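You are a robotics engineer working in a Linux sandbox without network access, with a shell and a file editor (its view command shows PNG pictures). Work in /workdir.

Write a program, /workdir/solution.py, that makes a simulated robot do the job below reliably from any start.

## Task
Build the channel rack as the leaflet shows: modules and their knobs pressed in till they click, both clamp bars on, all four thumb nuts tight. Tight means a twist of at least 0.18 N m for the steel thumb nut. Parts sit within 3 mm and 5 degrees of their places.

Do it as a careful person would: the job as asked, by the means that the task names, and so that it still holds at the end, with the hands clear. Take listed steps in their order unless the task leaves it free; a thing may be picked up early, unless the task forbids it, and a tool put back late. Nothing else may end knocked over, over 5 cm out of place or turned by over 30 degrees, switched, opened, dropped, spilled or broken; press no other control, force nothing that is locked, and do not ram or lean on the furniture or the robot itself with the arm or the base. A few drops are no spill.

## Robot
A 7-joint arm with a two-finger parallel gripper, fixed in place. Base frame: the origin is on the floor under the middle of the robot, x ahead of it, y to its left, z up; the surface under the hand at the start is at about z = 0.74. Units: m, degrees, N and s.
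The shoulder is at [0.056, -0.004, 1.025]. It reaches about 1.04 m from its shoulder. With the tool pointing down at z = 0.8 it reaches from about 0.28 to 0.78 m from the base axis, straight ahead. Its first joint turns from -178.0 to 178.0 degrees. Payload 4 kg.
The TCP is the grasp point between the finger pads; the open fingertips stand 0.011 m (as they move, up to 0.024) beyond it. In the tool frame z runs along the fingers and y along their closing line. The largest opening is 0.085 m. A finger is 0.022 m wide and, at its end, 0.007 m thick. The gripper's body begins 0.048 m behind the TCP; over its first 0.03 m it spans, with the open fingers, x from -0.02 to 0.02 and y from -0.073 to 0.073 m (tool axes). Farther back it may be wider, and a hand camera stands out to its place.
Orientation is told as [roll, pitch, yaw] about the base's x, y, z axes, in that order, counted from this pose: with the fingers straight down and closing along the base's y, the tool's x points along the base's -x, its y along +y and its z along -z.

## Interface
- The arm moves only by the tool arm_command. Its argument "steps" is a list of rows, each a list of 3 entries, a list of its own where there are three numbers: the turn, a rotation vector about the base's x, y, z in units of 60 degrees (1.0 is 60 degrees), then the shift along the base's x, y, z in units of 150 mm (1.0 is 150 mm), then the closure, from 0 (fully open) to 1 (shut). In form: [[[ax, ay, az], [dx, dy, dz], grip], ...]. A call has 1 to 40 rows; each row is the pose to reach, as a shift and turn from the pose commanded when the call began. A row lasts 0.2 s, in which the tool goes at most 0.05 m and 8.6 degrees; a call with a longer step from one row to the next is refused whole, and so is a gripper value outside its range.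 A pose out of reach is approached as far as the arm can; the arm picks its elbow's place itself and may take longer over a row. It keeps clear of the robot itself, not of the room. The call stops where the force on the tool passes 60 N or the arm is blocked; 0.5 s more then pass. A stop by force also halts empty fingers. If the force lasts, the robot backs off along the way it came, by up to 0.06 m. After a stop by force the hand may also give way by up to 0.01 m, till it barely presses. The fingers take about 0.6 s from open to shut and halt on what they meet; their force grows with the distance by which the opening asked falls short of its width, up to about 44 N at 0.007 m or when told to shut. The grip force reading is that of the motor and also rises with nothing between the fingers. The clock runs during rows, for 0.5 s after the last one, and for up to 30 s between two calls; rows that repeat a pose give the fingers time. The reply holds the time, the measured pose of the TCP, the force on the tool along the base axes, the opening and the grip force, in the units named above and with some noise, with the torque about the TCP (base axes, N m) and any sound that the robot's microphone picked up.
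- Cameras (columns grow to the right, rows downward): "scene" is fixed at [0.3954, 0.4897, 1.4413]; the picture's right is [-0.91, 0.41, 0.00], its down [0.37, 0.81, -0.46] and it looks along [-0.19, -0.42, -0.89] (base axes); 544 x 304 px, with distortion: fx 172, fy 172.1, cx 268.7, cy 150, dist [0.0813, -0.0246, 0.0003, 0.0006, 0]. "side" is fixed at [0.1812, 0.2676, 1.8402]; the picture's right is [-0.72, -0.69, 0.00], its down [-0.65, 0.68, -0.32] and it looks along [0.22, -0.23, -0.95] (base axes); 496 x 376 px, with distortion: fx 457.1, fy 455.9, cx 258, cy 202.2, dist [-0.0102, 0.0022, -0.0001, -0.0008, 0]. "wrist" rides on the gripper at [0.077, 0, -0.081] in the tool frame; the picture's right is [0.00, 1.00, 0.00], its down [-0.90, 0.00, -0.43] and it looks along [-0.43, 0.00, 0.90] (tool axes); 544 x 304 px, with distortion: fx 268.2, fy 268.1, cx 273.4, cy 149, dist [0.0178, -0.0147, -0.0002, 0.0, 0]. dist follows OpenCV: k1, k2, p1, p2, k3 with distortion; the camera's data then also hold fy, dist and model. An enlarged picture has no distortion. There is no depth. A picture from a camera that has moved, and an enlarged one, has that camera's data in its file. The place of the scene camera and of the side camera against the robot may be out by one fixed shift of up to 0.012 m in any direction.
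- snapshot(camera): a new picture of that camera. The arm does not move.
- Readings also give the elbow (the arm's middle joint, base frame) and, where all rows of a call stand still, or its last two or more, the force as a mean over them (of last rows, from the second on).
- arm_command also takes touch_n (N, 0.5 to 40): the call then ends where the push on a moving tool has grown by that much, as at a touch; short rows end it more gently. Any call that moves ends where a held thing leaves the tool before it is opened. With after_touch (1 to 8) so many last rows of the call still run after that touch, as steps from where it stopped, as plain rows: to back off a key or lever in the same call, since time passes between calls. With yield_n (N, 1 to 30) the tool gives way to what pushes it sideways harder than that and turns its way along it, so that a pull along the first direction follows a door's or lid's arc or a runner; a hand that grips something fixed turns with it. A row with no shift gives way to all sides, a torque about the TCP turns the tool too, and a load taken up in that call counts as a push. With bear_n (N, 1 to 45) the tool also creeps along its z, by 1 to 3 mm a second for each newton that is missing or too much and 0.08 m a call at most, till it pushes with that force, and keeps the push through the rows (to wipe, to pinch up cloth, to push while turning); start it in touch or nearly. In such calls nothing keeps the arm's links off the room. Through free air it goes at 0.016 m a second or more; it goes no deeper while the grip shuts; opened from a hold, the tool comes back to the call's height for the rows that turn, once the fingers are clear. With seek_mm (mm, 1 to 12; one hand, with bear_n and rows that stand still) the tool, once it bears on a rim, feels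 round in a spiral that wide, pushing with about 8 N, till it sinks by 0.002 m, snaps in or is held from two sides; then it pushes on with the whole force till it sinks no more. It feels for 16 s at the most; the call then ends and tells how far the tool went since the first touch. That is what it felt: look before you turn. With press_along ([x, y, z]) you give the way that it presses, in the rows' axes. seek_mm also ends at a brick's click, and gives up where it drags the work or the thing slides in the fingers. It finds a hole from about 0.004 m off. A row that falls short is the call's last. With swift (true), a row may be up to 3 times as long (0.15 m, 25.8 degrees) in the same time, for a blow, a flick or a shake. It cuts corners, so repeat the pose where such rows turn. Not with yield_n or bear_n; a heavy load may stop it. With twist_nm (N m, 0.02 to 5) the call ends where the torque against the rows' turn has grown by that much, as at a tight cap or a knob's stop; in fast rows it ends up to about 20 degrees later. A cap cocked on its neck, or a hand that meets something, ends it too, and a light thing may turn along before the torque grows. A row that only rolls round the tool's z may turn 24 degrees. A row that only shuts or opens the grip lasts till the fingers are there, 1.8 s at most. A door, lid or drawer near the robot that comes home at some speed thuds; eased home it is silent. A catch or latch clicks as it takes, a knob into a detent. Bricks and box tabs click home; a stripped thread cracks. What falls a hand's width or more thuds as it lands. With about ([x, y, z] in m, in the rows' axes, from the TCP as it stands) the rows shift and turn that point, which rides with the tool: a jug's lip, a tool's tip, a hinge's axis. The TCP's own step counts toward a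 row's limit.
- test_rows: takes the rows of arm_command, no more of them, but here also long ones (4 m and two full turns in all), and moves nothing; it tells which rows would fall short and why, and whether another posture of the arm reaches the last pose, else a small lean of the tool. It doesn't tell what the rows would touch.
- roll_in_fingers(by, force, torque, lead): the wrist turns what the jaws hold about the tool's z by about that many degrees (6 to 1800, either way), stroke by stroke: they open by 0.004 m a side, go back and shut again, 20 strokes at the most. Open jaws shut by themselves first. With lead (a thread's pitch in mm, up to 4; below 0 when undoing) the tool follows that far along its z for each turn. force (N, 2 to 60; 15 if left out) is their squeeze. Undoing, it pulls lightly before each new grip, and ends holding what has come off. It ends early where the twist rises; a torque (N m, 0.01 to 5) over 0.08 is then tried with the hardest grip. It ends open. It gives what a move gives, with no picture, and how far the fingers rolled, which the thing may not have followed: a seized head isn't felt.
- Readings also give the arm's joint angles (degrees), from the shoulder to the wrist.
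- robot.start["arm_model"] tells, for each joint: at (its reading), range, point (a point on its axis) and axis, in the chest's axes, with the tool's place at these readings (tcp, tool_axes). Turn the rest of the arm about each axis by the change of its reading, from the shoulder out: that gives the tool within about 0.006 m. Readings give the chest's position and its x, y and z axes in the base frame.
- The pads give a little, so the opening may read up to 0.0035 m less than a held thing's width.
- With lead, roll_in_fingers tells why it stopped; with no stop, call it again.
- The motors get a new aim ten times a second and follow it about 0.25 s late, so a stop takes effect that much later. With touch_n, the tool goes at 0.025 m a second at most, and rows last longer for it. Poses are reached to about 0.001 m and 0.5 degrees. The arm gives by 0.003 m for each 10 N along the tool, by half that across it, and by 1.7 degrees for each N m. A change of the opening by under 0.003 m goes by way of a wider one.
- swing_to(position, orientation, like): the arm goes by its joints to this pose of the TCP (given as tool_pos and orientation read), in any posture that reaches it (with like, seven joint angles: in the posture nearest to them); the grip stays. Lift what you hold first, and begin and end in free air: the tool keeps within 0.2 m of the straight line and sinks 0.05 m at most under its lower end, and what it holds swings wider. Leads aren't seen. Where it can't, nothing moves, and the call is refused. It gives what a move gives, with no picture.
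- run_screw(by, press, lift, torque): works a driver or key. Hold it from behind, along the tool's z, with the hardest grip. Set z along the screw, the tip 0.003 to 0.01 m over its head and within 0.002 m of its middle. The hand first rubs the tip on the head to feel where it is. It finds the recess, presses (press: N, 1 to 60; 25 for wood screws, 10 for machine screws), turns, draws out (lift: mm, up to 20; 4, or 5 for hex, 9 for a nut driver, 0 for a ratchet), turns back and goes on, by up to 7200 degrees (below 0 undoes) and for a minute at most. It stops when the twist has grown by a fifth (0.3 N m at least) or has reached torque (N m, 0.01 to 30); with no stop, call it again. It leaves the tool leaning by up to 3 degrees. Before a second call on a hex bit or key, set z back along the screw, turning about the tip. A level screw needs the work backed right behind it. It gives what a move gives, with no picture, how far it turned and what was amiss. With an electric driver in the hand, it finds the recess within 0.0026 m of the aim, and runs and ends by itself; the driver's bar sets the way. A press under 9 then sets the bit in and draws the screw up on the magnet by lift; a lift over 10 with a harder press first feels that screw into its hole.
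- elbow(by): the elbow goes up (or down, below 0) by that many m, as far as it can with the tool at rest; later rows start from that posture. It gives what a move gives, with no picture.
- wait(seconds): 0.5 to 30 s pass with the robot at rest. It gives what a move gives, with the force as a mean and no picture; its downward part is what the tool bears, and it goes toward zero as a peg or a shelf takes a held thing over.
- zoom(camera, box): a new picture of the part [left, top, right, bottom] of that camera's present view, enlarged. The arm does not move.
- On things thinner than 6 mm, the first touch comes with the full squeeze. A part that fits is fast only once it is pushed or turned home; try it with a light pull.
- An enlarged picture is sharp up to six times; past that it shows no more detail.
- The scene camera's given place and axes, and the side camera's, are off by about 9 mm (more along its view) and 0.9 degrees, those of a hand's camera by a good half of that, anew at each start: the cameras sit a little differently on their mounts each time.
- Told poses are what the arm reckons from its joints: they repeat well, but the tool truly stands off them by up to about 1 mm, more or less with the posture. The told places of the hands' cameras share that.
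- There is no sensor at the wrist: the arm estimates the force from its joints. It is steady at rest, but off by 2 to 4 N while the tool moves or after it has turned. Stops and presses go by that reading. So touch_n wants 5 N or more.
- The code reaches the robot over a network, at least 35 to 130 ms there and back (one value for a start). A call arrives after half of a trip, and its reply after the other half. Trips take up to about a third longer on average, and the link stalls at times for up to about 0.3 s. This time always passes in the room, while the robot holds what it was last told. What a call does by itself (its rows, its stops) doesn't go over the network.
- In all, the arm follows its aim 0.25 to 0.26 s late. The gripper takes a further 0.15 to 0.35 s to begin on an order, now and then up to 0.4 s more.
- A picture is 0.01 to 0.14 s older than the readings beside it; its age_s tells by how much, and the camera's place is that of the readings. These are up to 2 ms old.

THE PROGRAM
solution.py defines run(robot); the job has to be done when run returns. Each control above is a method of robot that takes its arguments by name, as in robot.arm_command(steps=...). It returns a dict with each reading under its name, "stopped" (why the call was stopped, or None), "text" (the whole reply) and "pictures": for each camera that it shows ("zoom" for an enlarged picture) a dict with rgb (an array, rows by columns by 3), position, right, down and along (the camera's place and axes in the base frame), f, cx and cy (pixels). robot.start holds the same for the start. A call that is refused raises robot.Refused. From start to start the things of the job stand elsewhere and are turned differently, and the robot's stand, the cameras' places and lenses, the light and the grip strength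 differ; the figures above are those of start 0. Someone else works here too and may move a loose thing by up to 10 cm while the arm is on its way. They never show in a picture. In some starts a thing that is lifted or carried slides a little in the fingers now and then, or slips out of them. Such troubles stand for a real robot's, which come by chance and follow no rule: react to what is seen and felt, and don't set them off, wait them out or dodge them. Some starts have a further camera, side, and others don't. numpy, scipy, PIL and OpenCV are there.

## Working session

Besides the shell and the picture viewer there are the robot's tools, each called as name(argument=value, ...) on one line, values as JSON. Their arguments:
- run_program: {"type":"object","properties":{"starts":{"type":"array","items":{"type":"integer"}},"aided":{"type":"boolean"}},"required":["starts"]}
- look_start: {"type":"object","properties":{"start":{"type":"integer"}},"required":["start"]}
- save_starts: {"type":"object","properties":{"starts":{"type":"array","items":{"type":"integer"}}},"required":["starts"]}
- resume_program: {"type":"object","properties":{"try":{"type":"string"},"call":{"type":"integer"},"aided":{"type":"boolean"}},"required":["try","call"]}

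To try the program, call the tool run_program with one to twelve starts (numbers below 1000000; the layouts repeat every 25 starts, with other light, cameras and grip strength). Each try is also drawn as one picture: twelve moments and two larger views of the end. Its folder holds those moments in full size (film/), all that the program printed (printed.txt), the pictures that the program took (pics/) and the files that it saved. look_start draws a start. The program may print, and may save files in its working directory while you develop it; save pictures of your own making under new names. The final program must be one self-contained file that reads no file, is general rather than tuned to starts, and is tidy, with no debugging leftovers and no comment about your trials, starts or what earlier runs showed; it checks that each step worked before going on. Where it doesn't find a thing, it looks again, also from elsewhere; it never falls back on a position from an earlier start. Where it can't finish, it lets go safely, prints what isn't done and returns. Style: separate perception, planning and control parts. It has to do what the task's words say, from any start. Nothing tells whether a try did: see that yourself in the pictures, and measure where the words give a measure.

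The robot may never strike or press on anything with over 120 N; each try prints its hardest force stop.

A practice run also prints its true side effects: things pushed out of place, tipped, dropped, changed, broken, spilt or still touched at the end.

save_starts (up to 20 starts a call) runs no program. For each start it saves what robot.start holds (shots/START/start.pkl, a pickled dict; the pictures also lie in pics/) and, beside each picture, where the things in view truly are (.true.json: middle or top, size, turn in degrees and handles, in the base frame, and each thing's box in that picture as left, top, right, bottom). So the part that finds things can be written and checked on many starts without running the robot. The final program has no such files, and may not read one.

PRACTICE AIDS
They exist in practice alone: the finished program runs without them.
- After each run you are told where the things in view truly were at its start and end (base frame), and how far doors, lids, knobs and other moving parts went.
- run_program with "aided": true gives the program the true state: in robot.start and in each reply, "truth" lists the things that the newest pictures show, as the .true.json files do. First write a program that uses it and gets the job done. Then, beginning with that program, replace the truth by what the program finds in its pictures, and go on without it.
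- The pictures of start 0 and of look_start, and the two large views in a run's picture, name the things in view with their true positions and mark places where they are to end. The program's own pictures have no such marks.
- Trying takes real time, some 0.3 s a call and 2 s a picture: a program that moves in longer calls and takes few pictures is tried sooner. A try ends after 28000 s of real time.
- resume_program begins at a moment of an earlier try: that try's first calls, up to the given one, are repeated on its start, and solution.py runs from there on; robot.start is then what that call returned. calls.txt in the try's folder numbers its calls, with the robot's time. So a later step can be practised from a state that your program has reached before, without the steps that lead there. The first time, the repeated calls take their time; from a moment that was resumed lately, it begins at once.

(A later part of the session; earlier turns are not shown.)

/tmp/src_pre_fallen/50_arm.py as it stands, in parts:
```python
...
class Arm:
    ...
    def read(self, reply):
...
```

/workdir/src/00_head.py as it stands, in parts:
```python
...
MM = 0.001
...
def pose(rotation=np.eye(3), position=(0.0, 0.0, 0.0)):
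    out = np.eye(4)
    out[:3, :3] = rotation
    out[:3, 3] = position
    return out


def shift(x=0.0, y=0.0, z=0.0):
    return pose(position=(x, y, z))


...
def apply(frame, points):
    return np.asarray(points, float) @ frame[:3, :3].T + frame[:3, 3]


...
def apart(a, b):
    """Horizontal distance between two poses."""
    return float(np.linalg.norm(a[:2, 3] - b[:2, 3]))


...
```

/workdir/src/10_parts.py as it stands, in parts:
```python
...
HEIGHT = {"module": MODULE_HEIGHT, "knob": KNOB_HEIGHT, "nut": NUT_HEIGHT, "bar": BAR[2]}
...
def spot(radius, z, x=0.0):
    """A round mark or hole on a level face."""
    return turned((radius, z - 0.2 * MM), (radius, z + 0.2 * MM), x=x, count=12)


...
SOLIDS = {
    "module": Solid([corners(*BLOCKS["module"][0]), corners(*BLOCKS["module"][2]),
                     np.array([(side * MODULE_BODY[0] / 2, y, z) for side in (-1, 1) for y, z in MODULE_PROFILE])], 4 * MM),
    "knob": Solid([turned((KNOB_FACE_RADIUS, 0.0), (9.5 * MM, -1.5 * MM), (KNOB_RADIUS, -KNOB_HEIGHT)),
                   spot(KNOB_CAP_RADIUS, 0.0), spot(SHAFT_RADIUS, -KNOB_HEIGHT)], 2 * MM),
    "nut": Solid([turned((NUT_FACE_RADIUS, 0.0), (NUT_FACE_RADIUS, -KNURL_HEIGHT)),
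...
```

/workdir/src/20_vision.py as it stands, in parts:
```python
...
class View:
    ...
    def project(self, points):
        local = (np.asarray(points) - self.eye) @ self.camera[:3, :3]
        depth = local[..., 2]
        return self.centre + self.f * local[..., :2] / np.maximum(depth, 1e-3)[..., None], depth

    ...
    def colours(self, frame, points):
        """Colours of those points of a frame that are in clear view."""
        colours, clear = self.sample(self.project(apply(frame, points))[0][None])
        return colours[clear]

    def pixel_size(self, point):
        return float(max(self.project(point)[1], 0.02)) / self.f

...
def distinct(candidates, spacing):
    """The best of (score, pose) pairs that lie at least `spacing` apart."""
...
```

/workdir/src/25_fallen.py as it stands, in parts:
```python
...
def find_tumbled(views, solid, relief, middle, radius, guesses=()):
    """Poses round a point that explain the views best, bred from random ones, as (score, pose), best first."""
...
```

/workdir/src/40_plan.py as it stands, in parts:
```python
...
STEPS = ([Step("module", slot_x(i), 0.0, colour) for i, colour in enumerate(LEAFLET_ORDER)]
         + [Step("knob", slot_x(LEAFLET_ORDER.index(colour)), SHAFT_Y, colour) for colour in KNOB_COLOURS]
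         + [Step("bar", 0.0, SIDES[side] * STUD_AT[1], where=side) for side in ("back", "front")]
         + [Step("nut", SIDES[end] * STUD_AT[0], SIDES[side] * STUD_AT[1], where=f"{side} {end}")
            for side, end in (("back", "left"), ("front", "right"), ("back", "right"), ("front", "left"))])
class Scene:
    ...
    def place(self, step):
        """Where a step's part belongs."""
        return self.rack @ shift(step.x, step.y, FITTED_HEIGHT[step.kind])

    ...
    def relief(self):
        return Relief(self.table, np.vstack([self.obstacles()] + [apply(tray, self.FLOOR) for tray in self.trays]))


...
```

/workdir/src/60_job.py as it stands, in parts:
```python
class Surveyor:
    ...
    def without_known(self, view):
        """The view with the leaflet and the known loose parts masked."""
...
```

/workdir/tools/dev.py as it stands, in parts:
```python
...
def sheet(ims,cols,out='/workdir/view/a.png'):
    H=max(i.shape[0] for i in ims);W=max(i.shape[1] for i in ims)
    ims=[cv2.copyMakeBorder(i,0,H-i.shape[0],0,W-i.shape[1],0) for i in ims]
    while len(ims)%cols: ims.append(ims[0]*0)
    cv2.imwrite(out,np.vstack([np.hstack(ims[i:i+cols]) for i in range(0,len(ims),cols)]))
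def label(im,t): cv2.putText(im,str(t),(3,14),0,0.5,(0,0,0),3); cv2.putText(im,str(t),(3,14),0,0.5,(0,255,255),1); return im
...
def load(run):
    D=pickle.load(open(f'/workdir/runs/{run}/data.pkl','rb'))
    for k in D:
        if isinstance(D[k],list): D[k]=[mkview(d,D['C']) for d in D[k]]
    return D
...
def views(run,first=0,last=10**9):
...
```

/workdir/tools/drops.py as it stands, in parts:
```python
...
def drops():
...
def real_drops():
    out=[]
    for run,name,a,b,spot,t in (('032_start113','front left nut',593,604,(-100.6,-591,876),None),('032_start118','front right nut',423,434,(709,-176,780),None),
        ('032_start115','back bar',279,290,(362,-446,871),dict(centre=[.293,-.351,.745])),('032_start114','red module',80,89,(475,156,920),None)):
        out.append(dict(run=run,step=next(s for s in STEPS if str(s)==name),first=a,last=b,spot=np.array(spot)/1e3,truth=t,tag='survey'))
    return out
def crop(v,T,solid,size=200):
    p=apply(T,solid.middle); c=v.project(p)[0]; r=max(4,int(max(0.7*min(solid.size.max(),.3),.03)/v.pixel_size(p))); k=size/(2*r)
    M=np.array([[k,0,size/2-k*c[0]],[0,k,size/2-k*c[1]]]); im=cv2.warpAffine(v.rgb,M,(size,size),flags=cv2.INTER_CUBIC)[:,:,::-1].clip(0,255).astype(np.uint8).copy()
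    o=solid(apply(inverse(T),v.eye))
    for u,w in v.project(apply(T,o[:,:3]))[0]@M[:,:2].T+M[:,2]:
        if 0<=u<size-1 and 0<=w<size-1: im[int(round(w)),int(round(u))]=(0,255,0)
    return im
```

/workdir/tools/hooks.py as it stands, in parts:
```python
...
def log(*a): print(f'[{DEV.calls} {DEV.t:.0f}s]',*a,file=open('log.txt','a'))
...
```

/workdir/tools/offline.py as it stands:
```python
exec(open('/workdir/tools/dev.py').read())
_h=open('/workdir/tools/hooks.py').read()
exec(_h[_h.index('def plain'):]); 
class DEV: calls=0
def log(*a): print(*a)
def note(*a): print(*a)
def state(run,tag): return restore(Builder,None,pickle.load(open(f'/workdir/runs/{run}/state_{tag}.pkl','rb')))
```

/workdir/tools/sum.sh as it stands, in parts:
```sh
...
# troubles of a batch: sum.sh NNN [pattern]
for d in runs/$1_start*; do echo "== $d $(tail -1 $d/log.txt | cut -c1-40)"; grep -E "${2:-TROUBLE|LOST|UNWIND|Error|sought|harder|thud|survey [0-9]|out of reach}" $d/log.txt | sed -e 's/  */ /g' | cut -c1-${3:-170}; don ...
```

```bash
cd /workdir && for s in 100 101; do echo == $s; grep -E "DROP|RESULT|TROUBLE|examined|guesses|TRUTH|FLIP|set down|gripped|resting|Error|LOST|force on|thud" runs/034_start$s/log.txt | sed -e 's/  */ /g' -e 's/\.[0-9]* / /g' | cut -c1-135; done
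```

```text
== 100
[58 116s] gripped nut [ 2 0 16 153 14 -63.43] 24 29.999999999999993
[61 130s] arm_command 3 {} pos [ 474 -386 838.3] F [-1.9, 0.1, -1.0] M [-0.24, -0.01, -0.14] w 0 | stopped in row 3: the force on the t
[61 130s] TROUBLE back left nut the arm stopped on its way
[61 130s] resting place [ 374 -382 759 0 0 9.43]
[66 146s] arm_command 12 {'touch_n': 6.0} pos [ 378 -387 774.6] F [-0.4, -0.7, 1.6] M [0.03, -0.19, 0.02] w 0 | stopped in row 8: the f
[68 149s] set down nut [ 374 -383 760 0 0 9.34]
[75 163s] gripped red knob [ 5 0 11 160 15 -52.75] 20 25.000000000000004
[83 188s] DROP red knob [ 445 -425 765 -77 -39 79.] 80
[94 208s] guesses [(0.7, array([ 426., -428., 759.]), 175), (0.42, array([ 378., -228., 759.]), 70), (0.42, array([ 562., -262., 760.])
[105 248s] examined knob 4 0 sup 0 seen 3 [ 426 -429 743 -179 -0 22.] 179
[105 248s] TRUTH [([427.0, -428.0, 753.0], 180)]
[109 267s] gripped red knob [ 8 0 26 7 -28 164.93] 18 30.022564808095527
[110 269s] resting place [ 433 -444 752 -148 66 -150.86]
[115 293s] arm_command 12 {'touch_n': 6.0} pos [ 409 -442 769.3] F [0.2, -0.7, 0.8] M [0.16, 0.08, 0.1] w 0 | stopped in row 8: the for
[118 298s] set down red knob [ 432 -444 754 -147 65 -150.42]
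[129 316s] guesses [(0.74, array([ 418., -442., 756.]), 88), (0.42, array([ 488., -263., 756.]), 109), (0.4, array([ 334., -262., 758.]
[141 356s] examined knob 4 0 sup 0 seen 3 [ 427 -444 754 -89 47 -94.] 90
[141 356s] TRUTH [([420.0, -443.0, 754.0], 88)]
[141 356s] FLIP
[145 371s] gripped red knob [ 8 0 16 -117 -43 -70.55] 19 19.999999999999954
[146 373s] resting place [ 413 -443 764 14 14 38.82]
[153 405s] arm_command 12 {'touch_n': 6.0} pos [ 395 -441 768.4] F [-3.3, 0.1, 1.3] M [0.08, -0.13, 0.12] w 0 | stopped in row 9: the f
[156 409s] set down red knob [ 413 -444 763 14 14 38.71]
[171 442s] guesses [(0.7, array([ 409., -442., 757.]), 173), (0.44, array([ 376., -234., 765.]), 62), (0.41, array([ 488., -264., 759.]
[183 483s] examined knob 4 0 sup 0 seen 3 [ 408 -443 743 -180 -1 71.] 179
[183 483s] TRUTH [([410.0, -443.0, 753.0], 180)]
[187 503s] gripped red knob [ 9 0 27 -11 -27 -156.41] 19 29.999999999999993
[188 504s] resting place [ 393 -443 753 118 66 108.35]
[193 528s] arm_command 12 {'touch_n': 6.0} pos [ 367 -439 768 ] F [2.7, -0.9, 0.2] M [0.06, 0.4, 0.07] w 0 | stopped in row 7: the forc
[196 532s] set down red knob [ 393 -443 757 118 66 108.59]
[206 548s] guesses [(0.75, array([ 375., -439., 758.]), 80), (0.54, array([ 375., -235., 768.]), 115), (0.46, array([ 471., -263., 760.
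[217 589s] examined knob 4 0 sup 0 seen 3 [ 384 -441 754 90 -50 85.] 90
[217 589s] TRUTH [([376.0, -440.0, 754.0], 88)]
[221 606s] gripped red knob [ -11 0 13 -142 35 52.56] 19 39.99999999999999
[222 607s] resting place [ 393 -423 764 13 -14 -93.62]
[227 623s] arm_command 12 {'touch_n': 6.0} pos [ 405 -437 770.2] F [-1.7, 0.2, -0.9] M [0.09, -0.1, -0.06] w 0 | stopped in row 9: the 
[230 628s] set down red knob [ 394 -423 764 13 -14 -93.99]
[254 679s] examined knob 4 0 sup 0 seen 3 [ 398 -429 762 -0 -1 89.] 1
[254 679s] TRUTH []
[254 679s] RESULT red knob ok 4
[260 695s] gripped white module [ 7 -34 29 180 25 0 ] 24 25.000000000000004
[267 716s] DROP white module [ 482 -328 781 -1 -70 9.] 70
[278 735s] guesses [(0.69, array([ 492., -327., 765.]), 87), (0.55, array([ 364., -176., 788.]), 125), (0.47, array([ 291., -403., 794.
[290 777s] examined module 4 0 sup 0 seen 3 [ 477 -329 768 44 -85 -34.] 86
[290 777s] TRUTH [([494.0, -326.0, 768.0], 86)]
[295 801s] gripped white module [ 5 -34 27 -180 26 0 ] 24 60.06596258105983
[296 803s] resting place [ 475 -344 797 0 0 -39.68]
[300 815s] arm_command 12 {'touch_n': 6.0} pos [ 460 -375 828.3] F [-0.5, -0.8, -1.6] M [0.06, -0.08, -0.07] w 0 | stopped in row 7: th
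[303 819s] set down white module [ 476 -344 800 0 -0 -39.44]
[324 867s] examined module 4 0 sup 0 seen 3 [ 474 -344 797 0 -1 -39.] 1
[324 867s] TRUTH []
[324 867s] RESULT white module ok 1
[330 885s] gripped nut [ 1 0 15 -166 21 32 ] 25 25.000000000000004
[338 908s] DROP front right nut [ 349 -407 759 80 -60 -45.] 85
[349 929s] guesses [(0.48, array([ 317., -229., 756.]), 112), (0.48, array([ 395., -177., 758.]), 80), (0.43, array([ 307., -194., 762.
[359 968s] examined nut 3 0 sup 0 seen 1 [ 315 -236 753 123 -41 -24.] 114
[368 1000s] examined nut 3 0 sup 0 seen 1 [ 404 -151 757 67 -11 94.] 67
[368 1000s] TRUTH []
[368 1000s] FLIP
[368 1000s] TROUBLE front right nut there is no way to grasp it
[382 1030s] guesses [(0.48, array([518., -80., 815.]), 61), (0.45, array([486., -98., 819.]), 99), (0.42, array([489., -55., 813.]), 99
[393 1071s] examined nut 4 0 sup 0 seen 3 [528 -92 815 54 -51 118.] 68
[404 1106s] examined nut 4 0 sup 0 seen 3 [ 458 -107 818 -107 75 163.] 94
[415 1141s] examined nut 4 0 sup 0 seen 3 [ 485 -38 808 -108 -47 -167.] 102
[425 1175s] examined nut 3 0 sup 0 seen 1 [ 395 54 764 114 -41 -107.] 108
[434 1204s] examined nut 3 0 sup 0 seen 1 [ 394 -140 758 -125 53 59.] 110
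[434 1204s] TRUTH []
[434 1204s] RESULT front right nut missing 1
[439 1217s] gripped red module [ 39 -0 14 -155 -0 90 ] 12 25.000000000000004
[447 1240s] DROP red module [425 222 877 75 -0 -12.] 75
[458 1258s] guesses [(0.56, array([341., -0., 782.]), 177), (0.49, array([341., 71., 782.]), 161), (0.47, array([425., 229., 802.]), 73
[466 1296s] examined module 3 0 sup 0 seen 0 [344 -54 776 178 -4 2.] 175
[476 1330s] examined module 3 0 sup 0 seen 0 [ 341 17 770 -173 4 -177.] 172
[488 1364s] examined module 4 0 sup 0 seen 3 [422 214 806 74 0 -12.] 74
[488 1364s] TRUTH [([426.0, 229.0, 802.0], 73)]
[493 1389s] gripped red module [ 33 -0 5 -136 0 90 ] 12 30.001228103250664
[494 1390s] resting place [387 237 807 13 0 -54.11]
[497 1403s] arm_command 12 {'touch_n': 6.0} pos [367 222 828.1] F [-0.2, -3.1, -2.0] M [0.59, -0.1, -0.3] w 0 | stopped in row 8: the f
[500 1408s] set down red module [387 237 806 13 0 -54 ]
[521 1454s] examined module 4 0 sup 0 seen 3 [394 242 797 0 1 -54.] 1
[521 1454s] TRUTH []
[521 1454s] RESULT red module ok 1
[526 1472s] gripped yellow knob [ 1 0 14 -163 18 42.79] 20 25.000000000000004
[531 1487s] arm_command 2 {} pos [ 296 -337 859.3] F [-2.48, -3.4, -0.16] M [0.37, -0.04, 0.4] w 0 | None | heard: thud, thud stops so 
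[533 1490s] DROP yellow knob [ 307 -340 849 60 -46 -76.] 70
[544 1509s] guesses [(0.5, array([ 310., -143., 774.]), 96), (0.48, array([ 398., -125., 753.]), 75), (0.48, array([ 358., -130., 774.]
[554 1548s] examined knob 3 0 sup 0 seen 1 [ 316 -140 773 -67 -18 -97.] 68
[564 1581s] examined knob 3 0 sup 0 seen 2 [ 407 -107 759 -95 15 -91.] 95
[574 1612s] examined knob 3 0 sup 0 seen 2 [ 378 -135 774 -96 40 88.] 94
[583 1643s] examined knob 3 0 sup 0 seen 1 [ 308 -203 776 63 35 -105.] 68
[593 1676s] examined knob 3 0 sup 0 seen 0 [ 326 -175 785 -41 45 39.] 57
[593 1676s] TRUTH [([55.0, -205.0, 56.0], 88)]
[593 1676s] RESULT yellow knob missing 0
[598 1691s] gripped nut [ 6 0 14 160 -15 -127.25] 25 25.000000000000004
[604 1715s] arm_command 2 {} pos [ 514 -330 852.5] F [-1.96, -2.35, -2.77] M [0.11, -0.32, 0.42] w 0 | None | heard: thud stops so far:
[606 1718s] DROP back right nut [ 529 -327 849 -70 39 113.] 75
[617 1737s] guesses [(0.44, array([ 344., -155., 764.]), 110), (0.43, array([ 317., -226., 758.]), 96), (0.42, array([ 350., -404., 758
[627 1774s] examined nut 3 0 sup 0 seen 1 [ 346 -131 781 115 -27 168.] 113
[636 1806s] examined nut 3 0 sup 0 seen 1 [ 301 -203 774 82 -6 -89.] 82
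[647 1842s] examined nut 4 0 sup 0 seen 3 [ 351 -403 745 -170 1 48.] 170
[658 1877s] examined nut 4 0 sup 0 seen 3 [ 491 -154 830 -80 -30 -7.] 82
[669 1912s] examined nut 4 0 sup 0 seen 3 [ 283 -383 764 64 48 -110.] 73
[669 1912s] TRUTH []
[669 1912s] RESULT back right nut missing 0
[678 1939s] gripped bar [ -3 0 21 180 15 180 ] 16 19.122904308444717
[684 1949s] DROP back bar [351 -63 855 -18 0 -83.] 18
[700 1990s] examined bar 3 0 sup 0 seen 2 [360 -63 766 2 -0 -92.] 2
[700 1990s] TRUTH [([319.0, -50.0, 761.0], 0), ([361.0, -62.0, 761.0], 0)]
[700 1990s] RESULT back bar ok 0
== 101
[55 110s] gripped nut [ 2 0 16 163 18 -42.79] 24 25.000000000000004
[63 132s] DROP back left nut [ 232 -542 760 -82 -50 102.] 85
[74 153s] guesses [(0.49, array([ 236., -540., 758.]), 86), (0.48, array([ 336., -666., 762.]), 61), (0.45, array([ 221., -364., 775.])
[86 194s] examined nut 4 0 sup 0 seen 3 [ 230 -542 757 90 14 -71.] 90
[86 194s] TRUTH []
[90 208s] gripped nut [ 5 0 13 -120 -11 -83.16] 24 29.999999999999904
[91 209s] resting place [ 238 -539 760 10 2 49.91]
[99 234s] set down nut [ 238 -539 762 9 2 49.78]
[122 282s] examined nut 4 0 sup 0 seen 3 [ 236 -539 759 -1 -1 155.] 1
[122 282s] TRUTH []
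[122 282s] RESULT back left nut ok 1
[122 282s] TROUBLE red knob there is no way to grasp it
[129 299s] gripped white module [ 8 34 28 180 -25 180 ] 24 25.000000000000004
[137 328s] DROP white module [ 171 -502 782 0 70 149.] 70
[148 346s] guesses [(0.73, array([ 261., -368., 834.]), 125), (0.68, array([ 308., -321., 797.]), 151), (0.68, array([ 181., -509., 763
[157 386s] examined module 3 0 sup 0 seen 0 [ 271 -354 769 -177 -4 -46.] 176
[166 416s] examined module 3 0 sup 0 seen 0 [ 338 -285 760 -170 -9 -49.] 167
[177 448s] examined module 4 0 sup 0 seen 3 [ 167 -500 767 0 85 146.] 85
[177 448s] TRUTH [([181.0, -509.0, 765.0], 85)]
[181 464s] gripped white module [ -13 -34 23 -180 -85 -0 ] 24 29.7
[182 465s] resting place [ 277 -612 799 0 25 -115.42]
[190 487s] set down white module [ 277 -612 799 0 25 -115.36]
[213 538s] examined module 4 0 sup 0 seen 3 [ 287 -592 796 -0 -1 -116.] 1
[213 538s] TRUTH []
[213 538s] RESULT white module ok 1
[218 554s] TROUBLE front right nut the fingers met something
[225 571s] gripped red module [-22 -0 43 155 0 -90 ] 12 25.000000000000004
[227 574s] TROUBLE red module the arm stopped on its way
[229 578s] TROUBLE yellow knob there is no way to grasp it
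[237 600s] TROUBLE back right nut the fingers missed it
[246 622s] gripped bar [ 0 0 16 -180 0 0 ] 16 0.0
[252 632s] DROP back bar [ 352 -312 853 -14 0 -131.] 14
[272 676s] examined bar 3 0 sup 0 seen 2 [ 330 -293 764 -9 1 46.] 9
[272 676s] TRUTH [([334.0, -260.0, 761.0], 0), ([331.0, -294.0, 761.0], 180)]
[272 676s] RESULT back bar ok 0
```

```bash
cd /workdir && grep -h -E "examined" runs/034_start10[0134]/log.txt | sed -e 's/  */ /g' | awk '{print $1,$4,$5,$6,$8,$10,"t"$NF}' | tr '\n' ';' ; echo; for s in 103 104; do echo == $s; grep -E "DROP|RESULT|TROUBLE|TRUTH|FLIP|Error|LOST|thud" runs/034_start$s/log.txt | sed -e 's/  */ /g' | cut -c1-110; done; sed -n '/^\[58 /,/^\[61 130s\] TROUBLE/p' runs/034_start100/log.txt | cut -c1-250; cat tools/exam.py; cat tools/dev.py | head -60
```

```text
[105 knob 4 0.74 0.71 3.5 t179;[141 knob 4 0.78 0.93 3.6 t90;[183 knob 4 0.74 0.70 3.5 t179;[217 knob 4 0.76 0.89 3.7 t90;[254 knob 4 0.79 0.91 3.9 t1;[290 module 4 0.54 0.66 3.6 t86;[324 module 4 0.64 0.69 3.7 t1;[359 nut 3 0.36 0.45 1.2 t114;[368 nut 3 0.40 0.58 1.9 t67;[393 nut 4 0.21 0.29 3.8 t68;[404 nut 4 0.19 0.29 3.2 t94;[415 nut 4 0.20 0.32 3.2 t102;[425 nut 3 0.32 0.43 1.8 t108;[434 nut 3 0.40 0.45 1.5 t110;[466 module 3 0.55 0.20 0.5 t175;[476 module 3 0.41 0.19 0.7 t172;[488 module 4 0.39 0.65 3.4 t74;[521 module 4 0.60 0.76 3.1 t1;[554 knob 3 0.30 0.53 1.1 t68;[564 knob 3 0.39 0.44 2.0 t95;[574 knob 3 0.30 0.38 2.1 t94;[583 knob 3 0.46 0.62 1.1 t68;[593 knob 3 0.34 0.51 0.5 t57;[627 nut 3 0.27 0.38 1.2 t113;[636 nut 3 0.35 0.57 1.0 t82;[647 nut 4 0.34 0.63 3.3 t170;[658 nut 4 0.19 0.35 3.4 t82;[669 nut 4 0.22 0.41 3.3 t73;[700 bar 3 0.48 0.78 2.9 t2;[86 nut 4 0.42 0.80 3.3 t90;[122 nut 4 0.64 0.86 3.6 t1;[157 module 3 0.48 0.15 0.6 t176;[166 module 3 0.46 0.18 0.6 t167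;[177 module 4 0.44 0.70 3.1 t85;[213 module 4 0.58 0.72 3.2 t1;[272 bar 3 0.36 0.88 2.1 t9;[92 knob 4 0.72 0.83 3.9 t89;[127 knob 4 0.75 0.67 3.5 t180;[162 knob 4 0.78 0.77 3.6 t89;[197 knob 4 0.81 0.88 3.9 t2;[233 module 4 0.56 0.58 3.3 t87;[268 module 4 0.62 0.62 3.5 t0;[304 module 3 0.51 0.20 0.8 t175;[315 module 4 0.46 0.60 2.7 t74;[353 module 4 0.60 0.66 3.6 t0;[389 knob 4 0.80 0.79 3.9 t1;[427 bar 4 0.57 0.87 2.8 t2;[452 bar 4 0.54 0.91 2.9 t1;[477 bar 4 0.56 0.90 3.0 t1;[502 bar 4 0.54 0.87 2.7 t0;[527 bar 4 0.55 0.87 2.7 t0;[552 bar 4 0.54 0.78 2.7 t1;[577 bar 4 0.56 0.91 2.7 t1;[91 nut 4 0.42 0.57 2.0 t108;[116 nut 4 0.21 0.25 3.4 t83;[127 nut 4 0.24 0.28 3.5 t88;[136 nut 3 0.38 0.56 0.9 t79;[147 nut 4 0.39 0.68 1.1 t88;[158 nut 4 0.31 0.26 2.7 t107;[201 nut 4 0.40 0.87 3.4 t90;[214 nut 4 0.29 0.42 1.3 t74;[225 nut 4 0.26 0.38 3.4 t91;[236 nut 4 0.37 0.37 3.0 t71;[248 nut 4 0.40 0.49 2.7 t109;[286 nut 4 0.61 0.75 3.7 t179;
== 103
[55 96s] TROUBLE back left nut there is no way to grasp it
[69 155s] DROP red knob [ 460. -408. 761. -75. 49. 102.] 80
[92 214s] TRUTH [([468.0, -411.0, 754.0], 88)]
[92 214s] FLIP
[127 308s] TRUTH [([463.0, -393.0, 753.0], 180)]
[162 415s] TRUTH [([455.0, -407.0, 754.0], 88)]
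[197 498s] TRUTH []
[197 498s] RESULT red knob ok 3
[211 539s] DROP white module [ 495. -466. 781. 0. 70. 179.] 70
[233 597s] TRUTH [([509.0, -465.0, 764.0], 87)]
[268 692s] TRUTH []
[268 692s] RESULT white module ok 1
[268 692s] TROUBLE front right nut there is no way to grasp it
[283 737s] DROP red module [ 484. 198. 876. 75. -0. -111.] 75
[315 826s] TRUTH [([489.0, 197.0, 802.0], 73)]
[353 938s] TRUTH []
[353 938s] RESULT red module ok 1
[364 977s] arm_command 2 {} pos [ 404.6 -444.7 861.1] F [-5.16, -2.39, 1.2] M [0.44, -0.4, 0.31] w 0.0595 | No
[366 981s] DROP yellow knob [ 421. -447. 850. -67. 28. 96.] 70
[389 1028s] TRUTH []
[389 1028s] RESULT yellow knob ok 0
[389 1028s] TROUBLE back right nut there is no way to grasp it
[404 1063s] arm_command 2 {} pos [ 462. -142.5 872.1] F [1.63, 0.11, -3.64] M [0.22, -0.04, 0.02] w 0.0598 | N
[406 1066s] DROP back bar [ 466. -142. 855. 17. -0. -92.] 17
[427 1124s] TRUTH [([419.0, -150.0, 761.0], 0), ([501.0, -144.0, 745.0], 180)]
[427 1124s] TROUBLE back bar there is no way to grasp it
[452 1190s] TRUTH [([419.0, -150.0, 761.0], 0), ([501.0, -144.0, 745.0], 180)]
[452 1190s] TROUBLE back bar there is no way to grasp it
[477 1256s] TRUTH [([419.0, -150.0, 761.0], 0), ([501.0, -144.0, 745.0], 180)]
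[477 1256s] TROUBLE back bar there is no way to grasp it
[502 1323s] TRUTH [([419.0, -150.0, 761.0], 0), ([501.0, -144.0, 745.0], 180)]
[502 1323s] TROUBLE back bar there is no way to grasp it
[527 1389s] TRUTH [([419.0, -150.0, 761.0], 0), ([501.0, -144.0, 745.0], 180)]
[527 1389s] TROUBLE back bar there is no way to grasp it
[552 1455s] TRUTH [([419.0, -150.0, 761.0], 0), ([501.0, -144.0, 745.0], 180)]
[552 1455s] TROUBLE back bar there is no way to grasp it
[577 1521s] RESULT back bar fallen 5
== 104
[67 150s] DROP back left nut [ 208. -520. 760. -83. 40. 111.] 85
[91 214s] TRUTH []
[91 214s] TROUBLE back left nut there is no way to grasp it
[158 420s] TRUTH []
[158 420s] RESULT back left nut missing 1
[163 434s] TROUBLE red knob the fingers met something
[165 438s] TROUBLE white module there is no way to grasp it
[179 471s] DROP front right nut [ 123. -520. 760. 64. -79. -57.] 85
[248 676s] TRUTH []
[248 676s] FLIP
IndexError: list index out of range
[58 116s] gripped nut [  2.08   0.    16.15 153.43  14.48 -63.43] 24.8 29.999999999999993
[61 130s] arm_command 3 {} pos [ 474.6 -386.9  838.3] F [-1.9, 0.1, -1.0] M [-0.24, -0.01, -0.14] w 0.0248 | stopped in row 3: the force on the tool passed its limit at 62 N (the readi | stops so far: 1, the hardest at 62 N 
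[61 130s] TROUBLE back left nut the arm stopped on its way
exec(open('/workdir/tools/drops.py').read())
def exams(run):
    """each examine call: kind, call, views, pose, score, last saved state"""
    out=[]; tag=None; L=open(f'/workdir/runs/{run}/log.txt').read().split('\n'); V=views(run)
    for l in L:
        if ' saved ' in l: tag=l.split()[-1]
        m=re.match(r'\[(\d+) \d+s\] examined (\w+) (\d) ([\d.]+) \[(.*?)\]',l)
        if m:
            p=np.array(m[5].split(),float); T=pose(Rotation.from_euler('xyz',p[3:],degrees=True).as_matrix(),p[:3]/1e3)
            out.append(dict(run=run,kind=m[2],call=int(m[1]),views=[v for v in V if v.call<=int(m[1])][-int(m[3]):],pose=T,score=float(m[4])/(1e3 if float(m[4])>2 else 1),tag=tag))
    return out
import glob,pickle,sys,time,os,re
exec(compile(''.join(open(f).read() for f in sorted(glob.glob('/workdir/src/*.py'))),'solution','exec'))
np.set_printoptions(precision=2,suppress=True,linewidth=200)
def pv(T): return np.r_[T[:3,3]*1e3,Rotation.from_matrix(T[:3,:3]).as_euler('xyz',degrees=True)]
def draw(view,shape=None,T=None,im=None,col=(0,255,0),k=1):
    if im is None:
        im=view.rgb.clip(0,255).astype(np.uint8)[:,:,::-1].copy()
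        cs,_=cv2.findContours(1-view.clear,cv2.RETR_LIST,cv2.CHAIN_APPROX_NONE)
        cv2.drawContours(im,cs,-1,(255,0,255),1)
        if k!=1: im=cv2.resize(im,None,fx=k,fy=k,interpolation=cv2.INTER_CUBIC)
    if shape is not None:
        o=shape(apply(inverse(T),view.eye)); px,_=view.project(apply(T,o[:,:3]))
        for u,v in (px+.5)*k-.5:
            if 0<=u<im.shape[1]-1 and 0<=v<im.shape[0]-1: im[int(round(v)),int(round(u))]=col
    return im
def sheet(ims,cols,out='/workdir/view/a.png'):
    H=max(i.shape[0] for i in ims);W=max(i.shape[1] for i in ims)
    ims=[cv2.copyMakeBorder(i,0,H-i.shape[0],0,W-i.shape[1],0) for i in ims]
    while len(ims)%cols: ims.append(ims[0]*0)
    cv2.imwrite(out,np.vstack([np.hstack(ims[i:i+cols]) for i in range(0,len(ims),cols)]))
def label(im,t): cv2.putText(im,str(t),(3,14),0,0.5,(0,0,0),3); cv2.putText(im,str(t),(3,14),0,0.5,(0,255,255),1); return im
sys.path.insert(0,'/workdir/tools'); from truth import truth
def mkview(d,C='keep'):
    v=View.__new__(View); v.__dict__.update(d); v.rgb=d['rgb'].astype(np.float32)
    v.calibrate(inverse(v.told)@v.camera if isinstance(C,str) else C); return v
def load(run):
    D=pickle.load(open(f'/workdir/runs/{run}/data.pkl','rb'))
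    for k in D:
        if isinstance(D[k],list): D[k]=[mkview(d,D['C']) for d in D[k]]
    return D
def mosaic(views,F,hx=.6,hy=.33,cell=.001):
    out=None
    for v in views:
        im,ok=v.rectify(F,hx,hy,cell)
        ys,xs=(np.indices(ok.shape)-np.array(ok.shape)[:,None,None]//2)*cell
        e=apply(inverse(F),v.eye); w=np.where(ok,1/(np.hypot(xs-e[0],ys-e[1])+.01),0)
        if out is None: out=im*0; W=w*0
        out[w>W]=im[w>W]; W=np.maximum(W,w)
    return out[::-1,:,::-1].clip(0,255).astype(np.uint8).copy()
def views(run,first=0,last=10**9):
    out=[]
    with open(f'/workdir/runs/{run}/views.pkl','rb') as f:
        while True:
            try: d=pickle.load(f)
            except EOFError: break
            if first<=d['call']<=last:
                v=mkview(d,None if np.allclose(d['told'],d['camera']) else 'keep'); out.append(v)
    return out
def fits(run):
    F=[]
    with open(f'/workdir/runs/{run}/fits.pkl','rb') as f:
        while True:
            try: F.append(pickle.load(f))
            except EOFError: break
    return F
```

```bash
cd /workdir && grep -E "close look white|close look red" runs/034_start100/log.txt | head -3 | cut -c1-150; sed -n '/^\[213 /,/^\[229 /p' runs/034_start101/log.txt | sed -e 's/  */ /g' | cut -c1-210; sed -n 55,66p runs/034_start100/calls.txt | cut -c1-200; python3 - <<'E'
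exec(open('/workdir/tools/drops.py').read())
ims=[]
for run,a,b,p in (('034_start100',338,349,(350,-404,752)),('034_start104',67,80,(208,-520,757)),('034_start104',179,190,(123,-520,757))):
    V=views(run,a+1,b); print(run,len(V),[v.call for v in V])
    for v in V[:6]:
        T=shift(*np.array(p)/1e3); c=v.project(T[:3,3])[0]; r=.045/v.pixel_size(T[:3,3]); k=100/r
        ims.append(cv2.warpAffine(v.rgb,np.array([[k,0,100-k*c[0]],[0,k,100-k*c[1]]]),(200,200),flags=cv2.INTER_CUBIC)[:,:,::-1].clip(0,255).astype(np.uint8))
sheet(ims,6)
E
```

```text
[72 158s] close look red knob d [-0.17  0.48 -0.01  0.    0.    0.  ] sup 0.87 seen 1.00
[257 690s] close look white module d [ 1.85 -1.57 -0.32  0.22 -0.29  3.56] sup 0.96 seen 1.00
[436 1212s] close look red module d [-0.07  0.24 -0.4   0.42 -0.4  -0.03] sup 0.96 seen 0.56
[213 538s] examined module 4 0.58 sup 0.72 seen 3.2 [ 287. -592. 796. -0. -1. -116.] 1
[213 538s] TRUTH []
[213 538s] RESULT white module ok 1
[216 551s] close look nut d [ 0.24 -0.73 -0.05 0. -0. -0. ] sup 0.96 seen 1.00
[218 554s] TROUBLE front right nut the fingers met something
[222 566s] close look red module d [ 0.31 -0.2 -0.16 0.05 0.66 -0.14] sup 0.90 seen 1.00
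[225 571s] gripped red module [-22.64 -0. 43.57 155. 0. -90. ] 12.0 25.000000000000004
[227 574s] arm_command 29 {} pos [ 546.7 -125.9 851.7] F [2.4, 0.2, -2.7] M [0.03, 0.42, -0.03] w 0.0 | stopped in row 1: the held thing left the tool; the commanded pose is now t | 
[227 574s] TROUBLE red module the arm stopped on its way
[229 578s] TROUBLE yellow knob there is no way to grasp it
55 110.8 s zoom
56 112.2 s arm_command
57 114.2 s arm_command
58 115.8 s arm_command
59 117.2 s arm_command
60 128.9 s arm_command
61 130.3 s arm_command
62 141.0 s arm_command
63 142.2 s arm_command
64 142.3 s zoom
65 143.6 s arm_command
66 145.8 s arm_command
034_start100 6 [341, 342, 344, 345, 348, 349]
034_start104 6 [70, 71, 73, 74, 77, 78]
034_start104 6 [181, 182, 184, 185, 188, 189]
```

View /workdir/view/a.png

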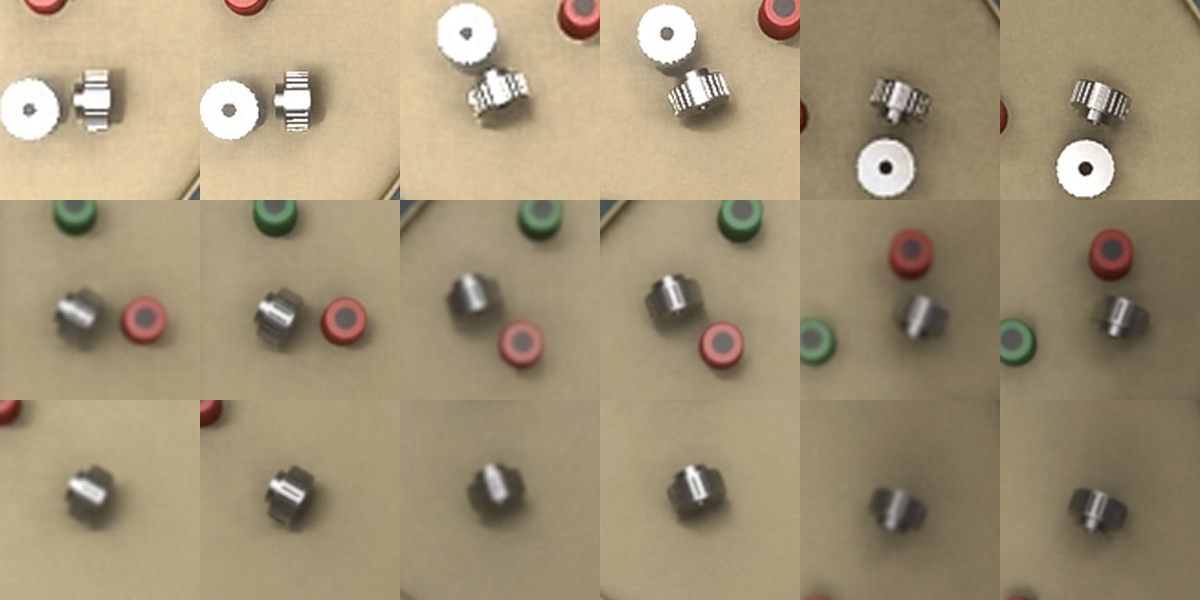

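```bash
cd /workdir && cat > tools/bench.py <<'E'
exec(open('/workdir/tools/drops.py').read())
def note(*a): pass
def cases():
    out=[]
    for run in sorted(os.path.basename(d) for d in glob.glob('/workdir/runs/03[34]_start*')):
        L=open(f'/workdir/runs/{run}/log.txt').read().split('\n'); tag=None; spot=None
        for i,l in enumerate(L):
            m=re.match(r'\[(\d+) \d+s\] (DROP|set down) (.*?) \[(.*?)\]',l)
            if m: first=int(m[1]); spot=np.array(m[4].split()[:3],float)/1e3; kind=m[3].split()[-1]; colour=m[3].split()[0]
            if ' saved ' in l: tag=l.split()[-1]
            if 'guesses' in l and spot is not None:
                last=int(l[1:].split()[0]); t=None
                for l2 in L[i+1:]:
                    m=re.match(r'\[(\d+) \d+s\] examined (\w+) (\d) (.*?)\[(.*?)\]',l2)
                    if not m: 
                        if 'TRUTH' in l2 or 'guesses' in l2: break
                        continue
                    p=np.array(m[5].split(),float); T=pose(Rotation.from_euler('xyz',p[3:],degrees=True).as_matrix(),p[:3]/1e3)
                    f=m[4].split()
                    ok=(float(f[2])>.55 and float(f[2])*float(f[4])>1.5) if len(f)>1 else float(f[0])>.5 and float(f[0])<2
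                    if ok and np.linalg.norm(T[:2,3]-spot[:2])<.15: t=apply(T,SOLIDS[kind].middle); break
                out.append(dict(run=run,tag=tag,first=first,last=last,spot=spot,kind=kind,colour=colour,truth=t)); spot=None
    return out
def scene_of(c):
    w=state(c['run'],c['tag']); sc=w.scene
    C=[t for t in sc.loose if t.kind==c['kind'] and (t.colour==c['colour'] or not t.colour)]
    th=min(C,key=lambda t:np.linalg.norm(t.pose[:2,3]-c['spot'][:2])-t.fallen); sc.loose.remove(th)
    V=views(c['run'],c['first']+1,c['last'])
    V=[v for v in V if np.linalg.norm(v.eye-c['spot'])>.25][:6]
    return w,th,V
E
python3 - <<'E'
exec(open('/workdir/tools/bench.py').read())
C=cases()
for i,c in enumerate(C): print(i,c['run'][:3],c['run'][-3:],c['tag'],c['kind'],c['colour'],(c['spot']*1e3).round(),None if c['truth'] is None else (c['truth']*1e3).round())
pickle.dump(C,open('/tmp/cases.pkl','wb'))
E
```

```text
0 033 100 drop1 knob red [ 429. -450.  802.] [ 435. -459.  754.]
1 033 100 drop5 module red [377. 252. 843.] None
2 033 103 drop5 module red [723. -24. 853.] None
3 033 103 drop7 bar back [ 579. -146.  854.] [ 578. -146.  808.]
4 033 104 drop5 module red [643. -37. 841.] None
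5 033 104 drop7 bar back [ 412. -340.  853.] [ 411. -340.  808.]
6 034 100 drop1 knob red [ 445. -425.  765.] [ 426. -429.  752.]
7 034 100 fallen1_0 knob red [ 433. -445.  754.] [ 418. -443.  754.]
8 034 100 fallen1_1 knob red [ 413. -444.  764.] [ 408. -443.  752.]
9 034 100 fallen1_2 knob red [ 394. -443.  758.] [ 375. -440.  754.]
10 034 100 drop2 module white [ 482. -328.  781.] [ 492. -326.  767.]
11 034 100 drop3 nut front [ 349. -407.  759.] None
12 034 100 drop4 module red [425. 222. 877.] [425. 229. 802.]
13 034 100 drop5 knob yellow [ 307. -340.  849.] None
14 034 100 drop6 nut back [ 529. -327.  849.] None
15 034 101 drop0 nut back [ 232. -542.  760.] [ 237. -540.  757.]
16 034 101 drop2 module white [ 171. -502.  782.] [ 180. -509.  766.]
17 034 103 drop1 knob red [ 460. -408.  761.] [ 467. -412.  753.]
18 034 103 fallen1_0 knob red [ 468. -387.  764.] [ 461. -394.  752.]
19 034 103 fallen1_1 knob red [ 469. -408.  756.] [ 453. -407.  753.]
20 034 103 drop2 module white [ 495. -466.  781.] [ 507. -466.  763.]
21 034 103 drop4 module red [484. 198. 876.] [488. 194. 802.]
22 034 103 drop7 bar back [ 466. -142.  855.] [ 499. -145.  744.]
23 034 104 drop0 nut back [ 208. -520.  760.] None
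24 034 104 drop3 nut front [ 123. -520.  760.] [ 129. -519.  757.]
```

```bash
cd /workdir && cat >> tools/bench.py <<'E'
def all_cases():
    C=pickle.load(open('/tmp/cases.pkl','rb'))
    C[11]['truth']=np.array([.350,-.404,.757]); C[23]['truth']=np.array([.212,-.520,.757])
    for d in drops()+real_drops():
        t=d['truth']; C.append(dict(run=d['run'],tag=d['tag'],first=d['first'],last=d['last'],spot=d['spot'],kind=d['step'].kind,colour=d['step'].colour,truth=None if not t else np.array(t['centre']),step=d['step']))
    return C
_so=scene_of
def scene_of(c):
    if c['tag']!='survey': return _so(c)
    w=state(c['run'],c['tag']); sc=w.scene; done=STEPS[:STEPS.index(c['step'])]
    for st in done:
        th=min((t for t in sc.loose if (t.kind,t.colour)==(st.kind,st.colour)),key=lambda t:apart(t.pose,sc.place(st))); sc.loose.remove(th); th.pose=sc.place(st); sc.fitted[st]=th
    th=min((t for t in sc.loose if (t.kind,t.colour)==(c['kind'],c['colour'])),key=lambda t:np.linalg.norm(t.pose[:3,3]-c['spot'])); sc.loose.remove(th)
    V=views(c['run'],c['first']+1,c['last'])[:6]
    return w,th,V
def ranked(c,search_fn):
    w,th,V=scene_of(c); S=SOLIDS[c['kind']]; t0=time.time()
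    G=search_fn(w,th,V,np.r_[c['spot'][:2],w.scene.table+HEIGHT[c['kind']]])
    G=distinct([(s,T@shift(*S.middle)) for s,T in G],35*MM)[:6]
    e=[np.linalg.norm(T[:2,3]-c['truth'][:2]) if c['truth'] is not None else 9 for s,T in G]
    return ' '.join(f'{"*" if x<(.03 if c["kind"] in("module","bar") else .012) else ""}{s:.2f}' for (s,T),x in zip(G,e))+f' ({time.time()-t0:.0f}s)',G,w,V
E
cat > /tmp/b1.py <<'E'
exec(open('/workdir/tools/bench.py').read())
C=all_cases()
def base(w,th,V,mid): return find_tumbled([w.without_known(v) for v in V],SOLIDS[th.kind],w.scene.relief(),mid,.25)
ims=[]
for i in map(int,sys.argv[1:]):
    c=C[i]; r,G,w,V=ranked(c,base); print(i,c['kind'],r,flush=True); S=SOLIDS[c['kind']]
    for s,T in G[:6]:
        v=max(V,key=lambda v:(len(v.colours(T,np.zeros((1,3)))),v.f)); ims.append(label(crop(v,T@shift(*-S.middle),S,150),f'{i} {s:.2f}'))
sheet(ims,12)
E
python3 -c "
exec(open('/workdir/tools/bench.py').read())
print([(i,c['run'][:3],c['kind'],c['truth'] is not None) for i,c in enumerate(all_cases())][25:])"; python3 /tmp/b1.py 11 14 15 23 24 13
```

```text
[(25, '031', 'module', True), (26, '031', 'module', True), (27, '031', 'module', True), (28, '031', 'module', True), (29, '031', 'knob', True), (30, '031', 'knob', True), (31, '031', 'knob', True), (32, '031', 'knob', True), (33, '031', 'nut', False), (34, '031', 'bar', True), (35, '031', 'module', True), (36, '031', 'module', True), (37, '031', 'module', True), (38, '031', 'module', True), (39, '031', 'knob', True), (40, '031', 'knob', True), (41, '031', 'knob', True), (42, '031', 'nut', False), (43, '031', 'nut', False), (44, '031', 'bar', True), (45, '031', 'module', True), (46, '031', 'module', True), (47, '031', 'module', True), (48, '031', 'knob', True), (49, '031', 'knob', True), (50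, '031', 'knob', True), (51, '031', 'knob', True), (52, '031', 'nut', False), (53, '031', 'nut', False), (54, '031', 'nut', False), (55, '031', 'nut', False), (56, '032', 'nut', False), (57, '032', 'nut', False), (58, '032', 'bar', True), (59, '032', 'module', False)]
11 nut 0.48 0.47 0.44 0.42 *0.41 (11s)
14 nut 0.42 0.39 0.39 0.38 0.37 0.37 (7s)
15 nut 0.49 *0.48 0.45 0.44 0.44 0.39 (10s)
23 nut 0.48 0.46 0.44 0.43 0.42 (10s)
24 nut *0.57 0.49 0.48 0.45 0.45 0.44 (10s)
13 knob 0.50 0.48 0.48 0.45 0.44 (10s)
```

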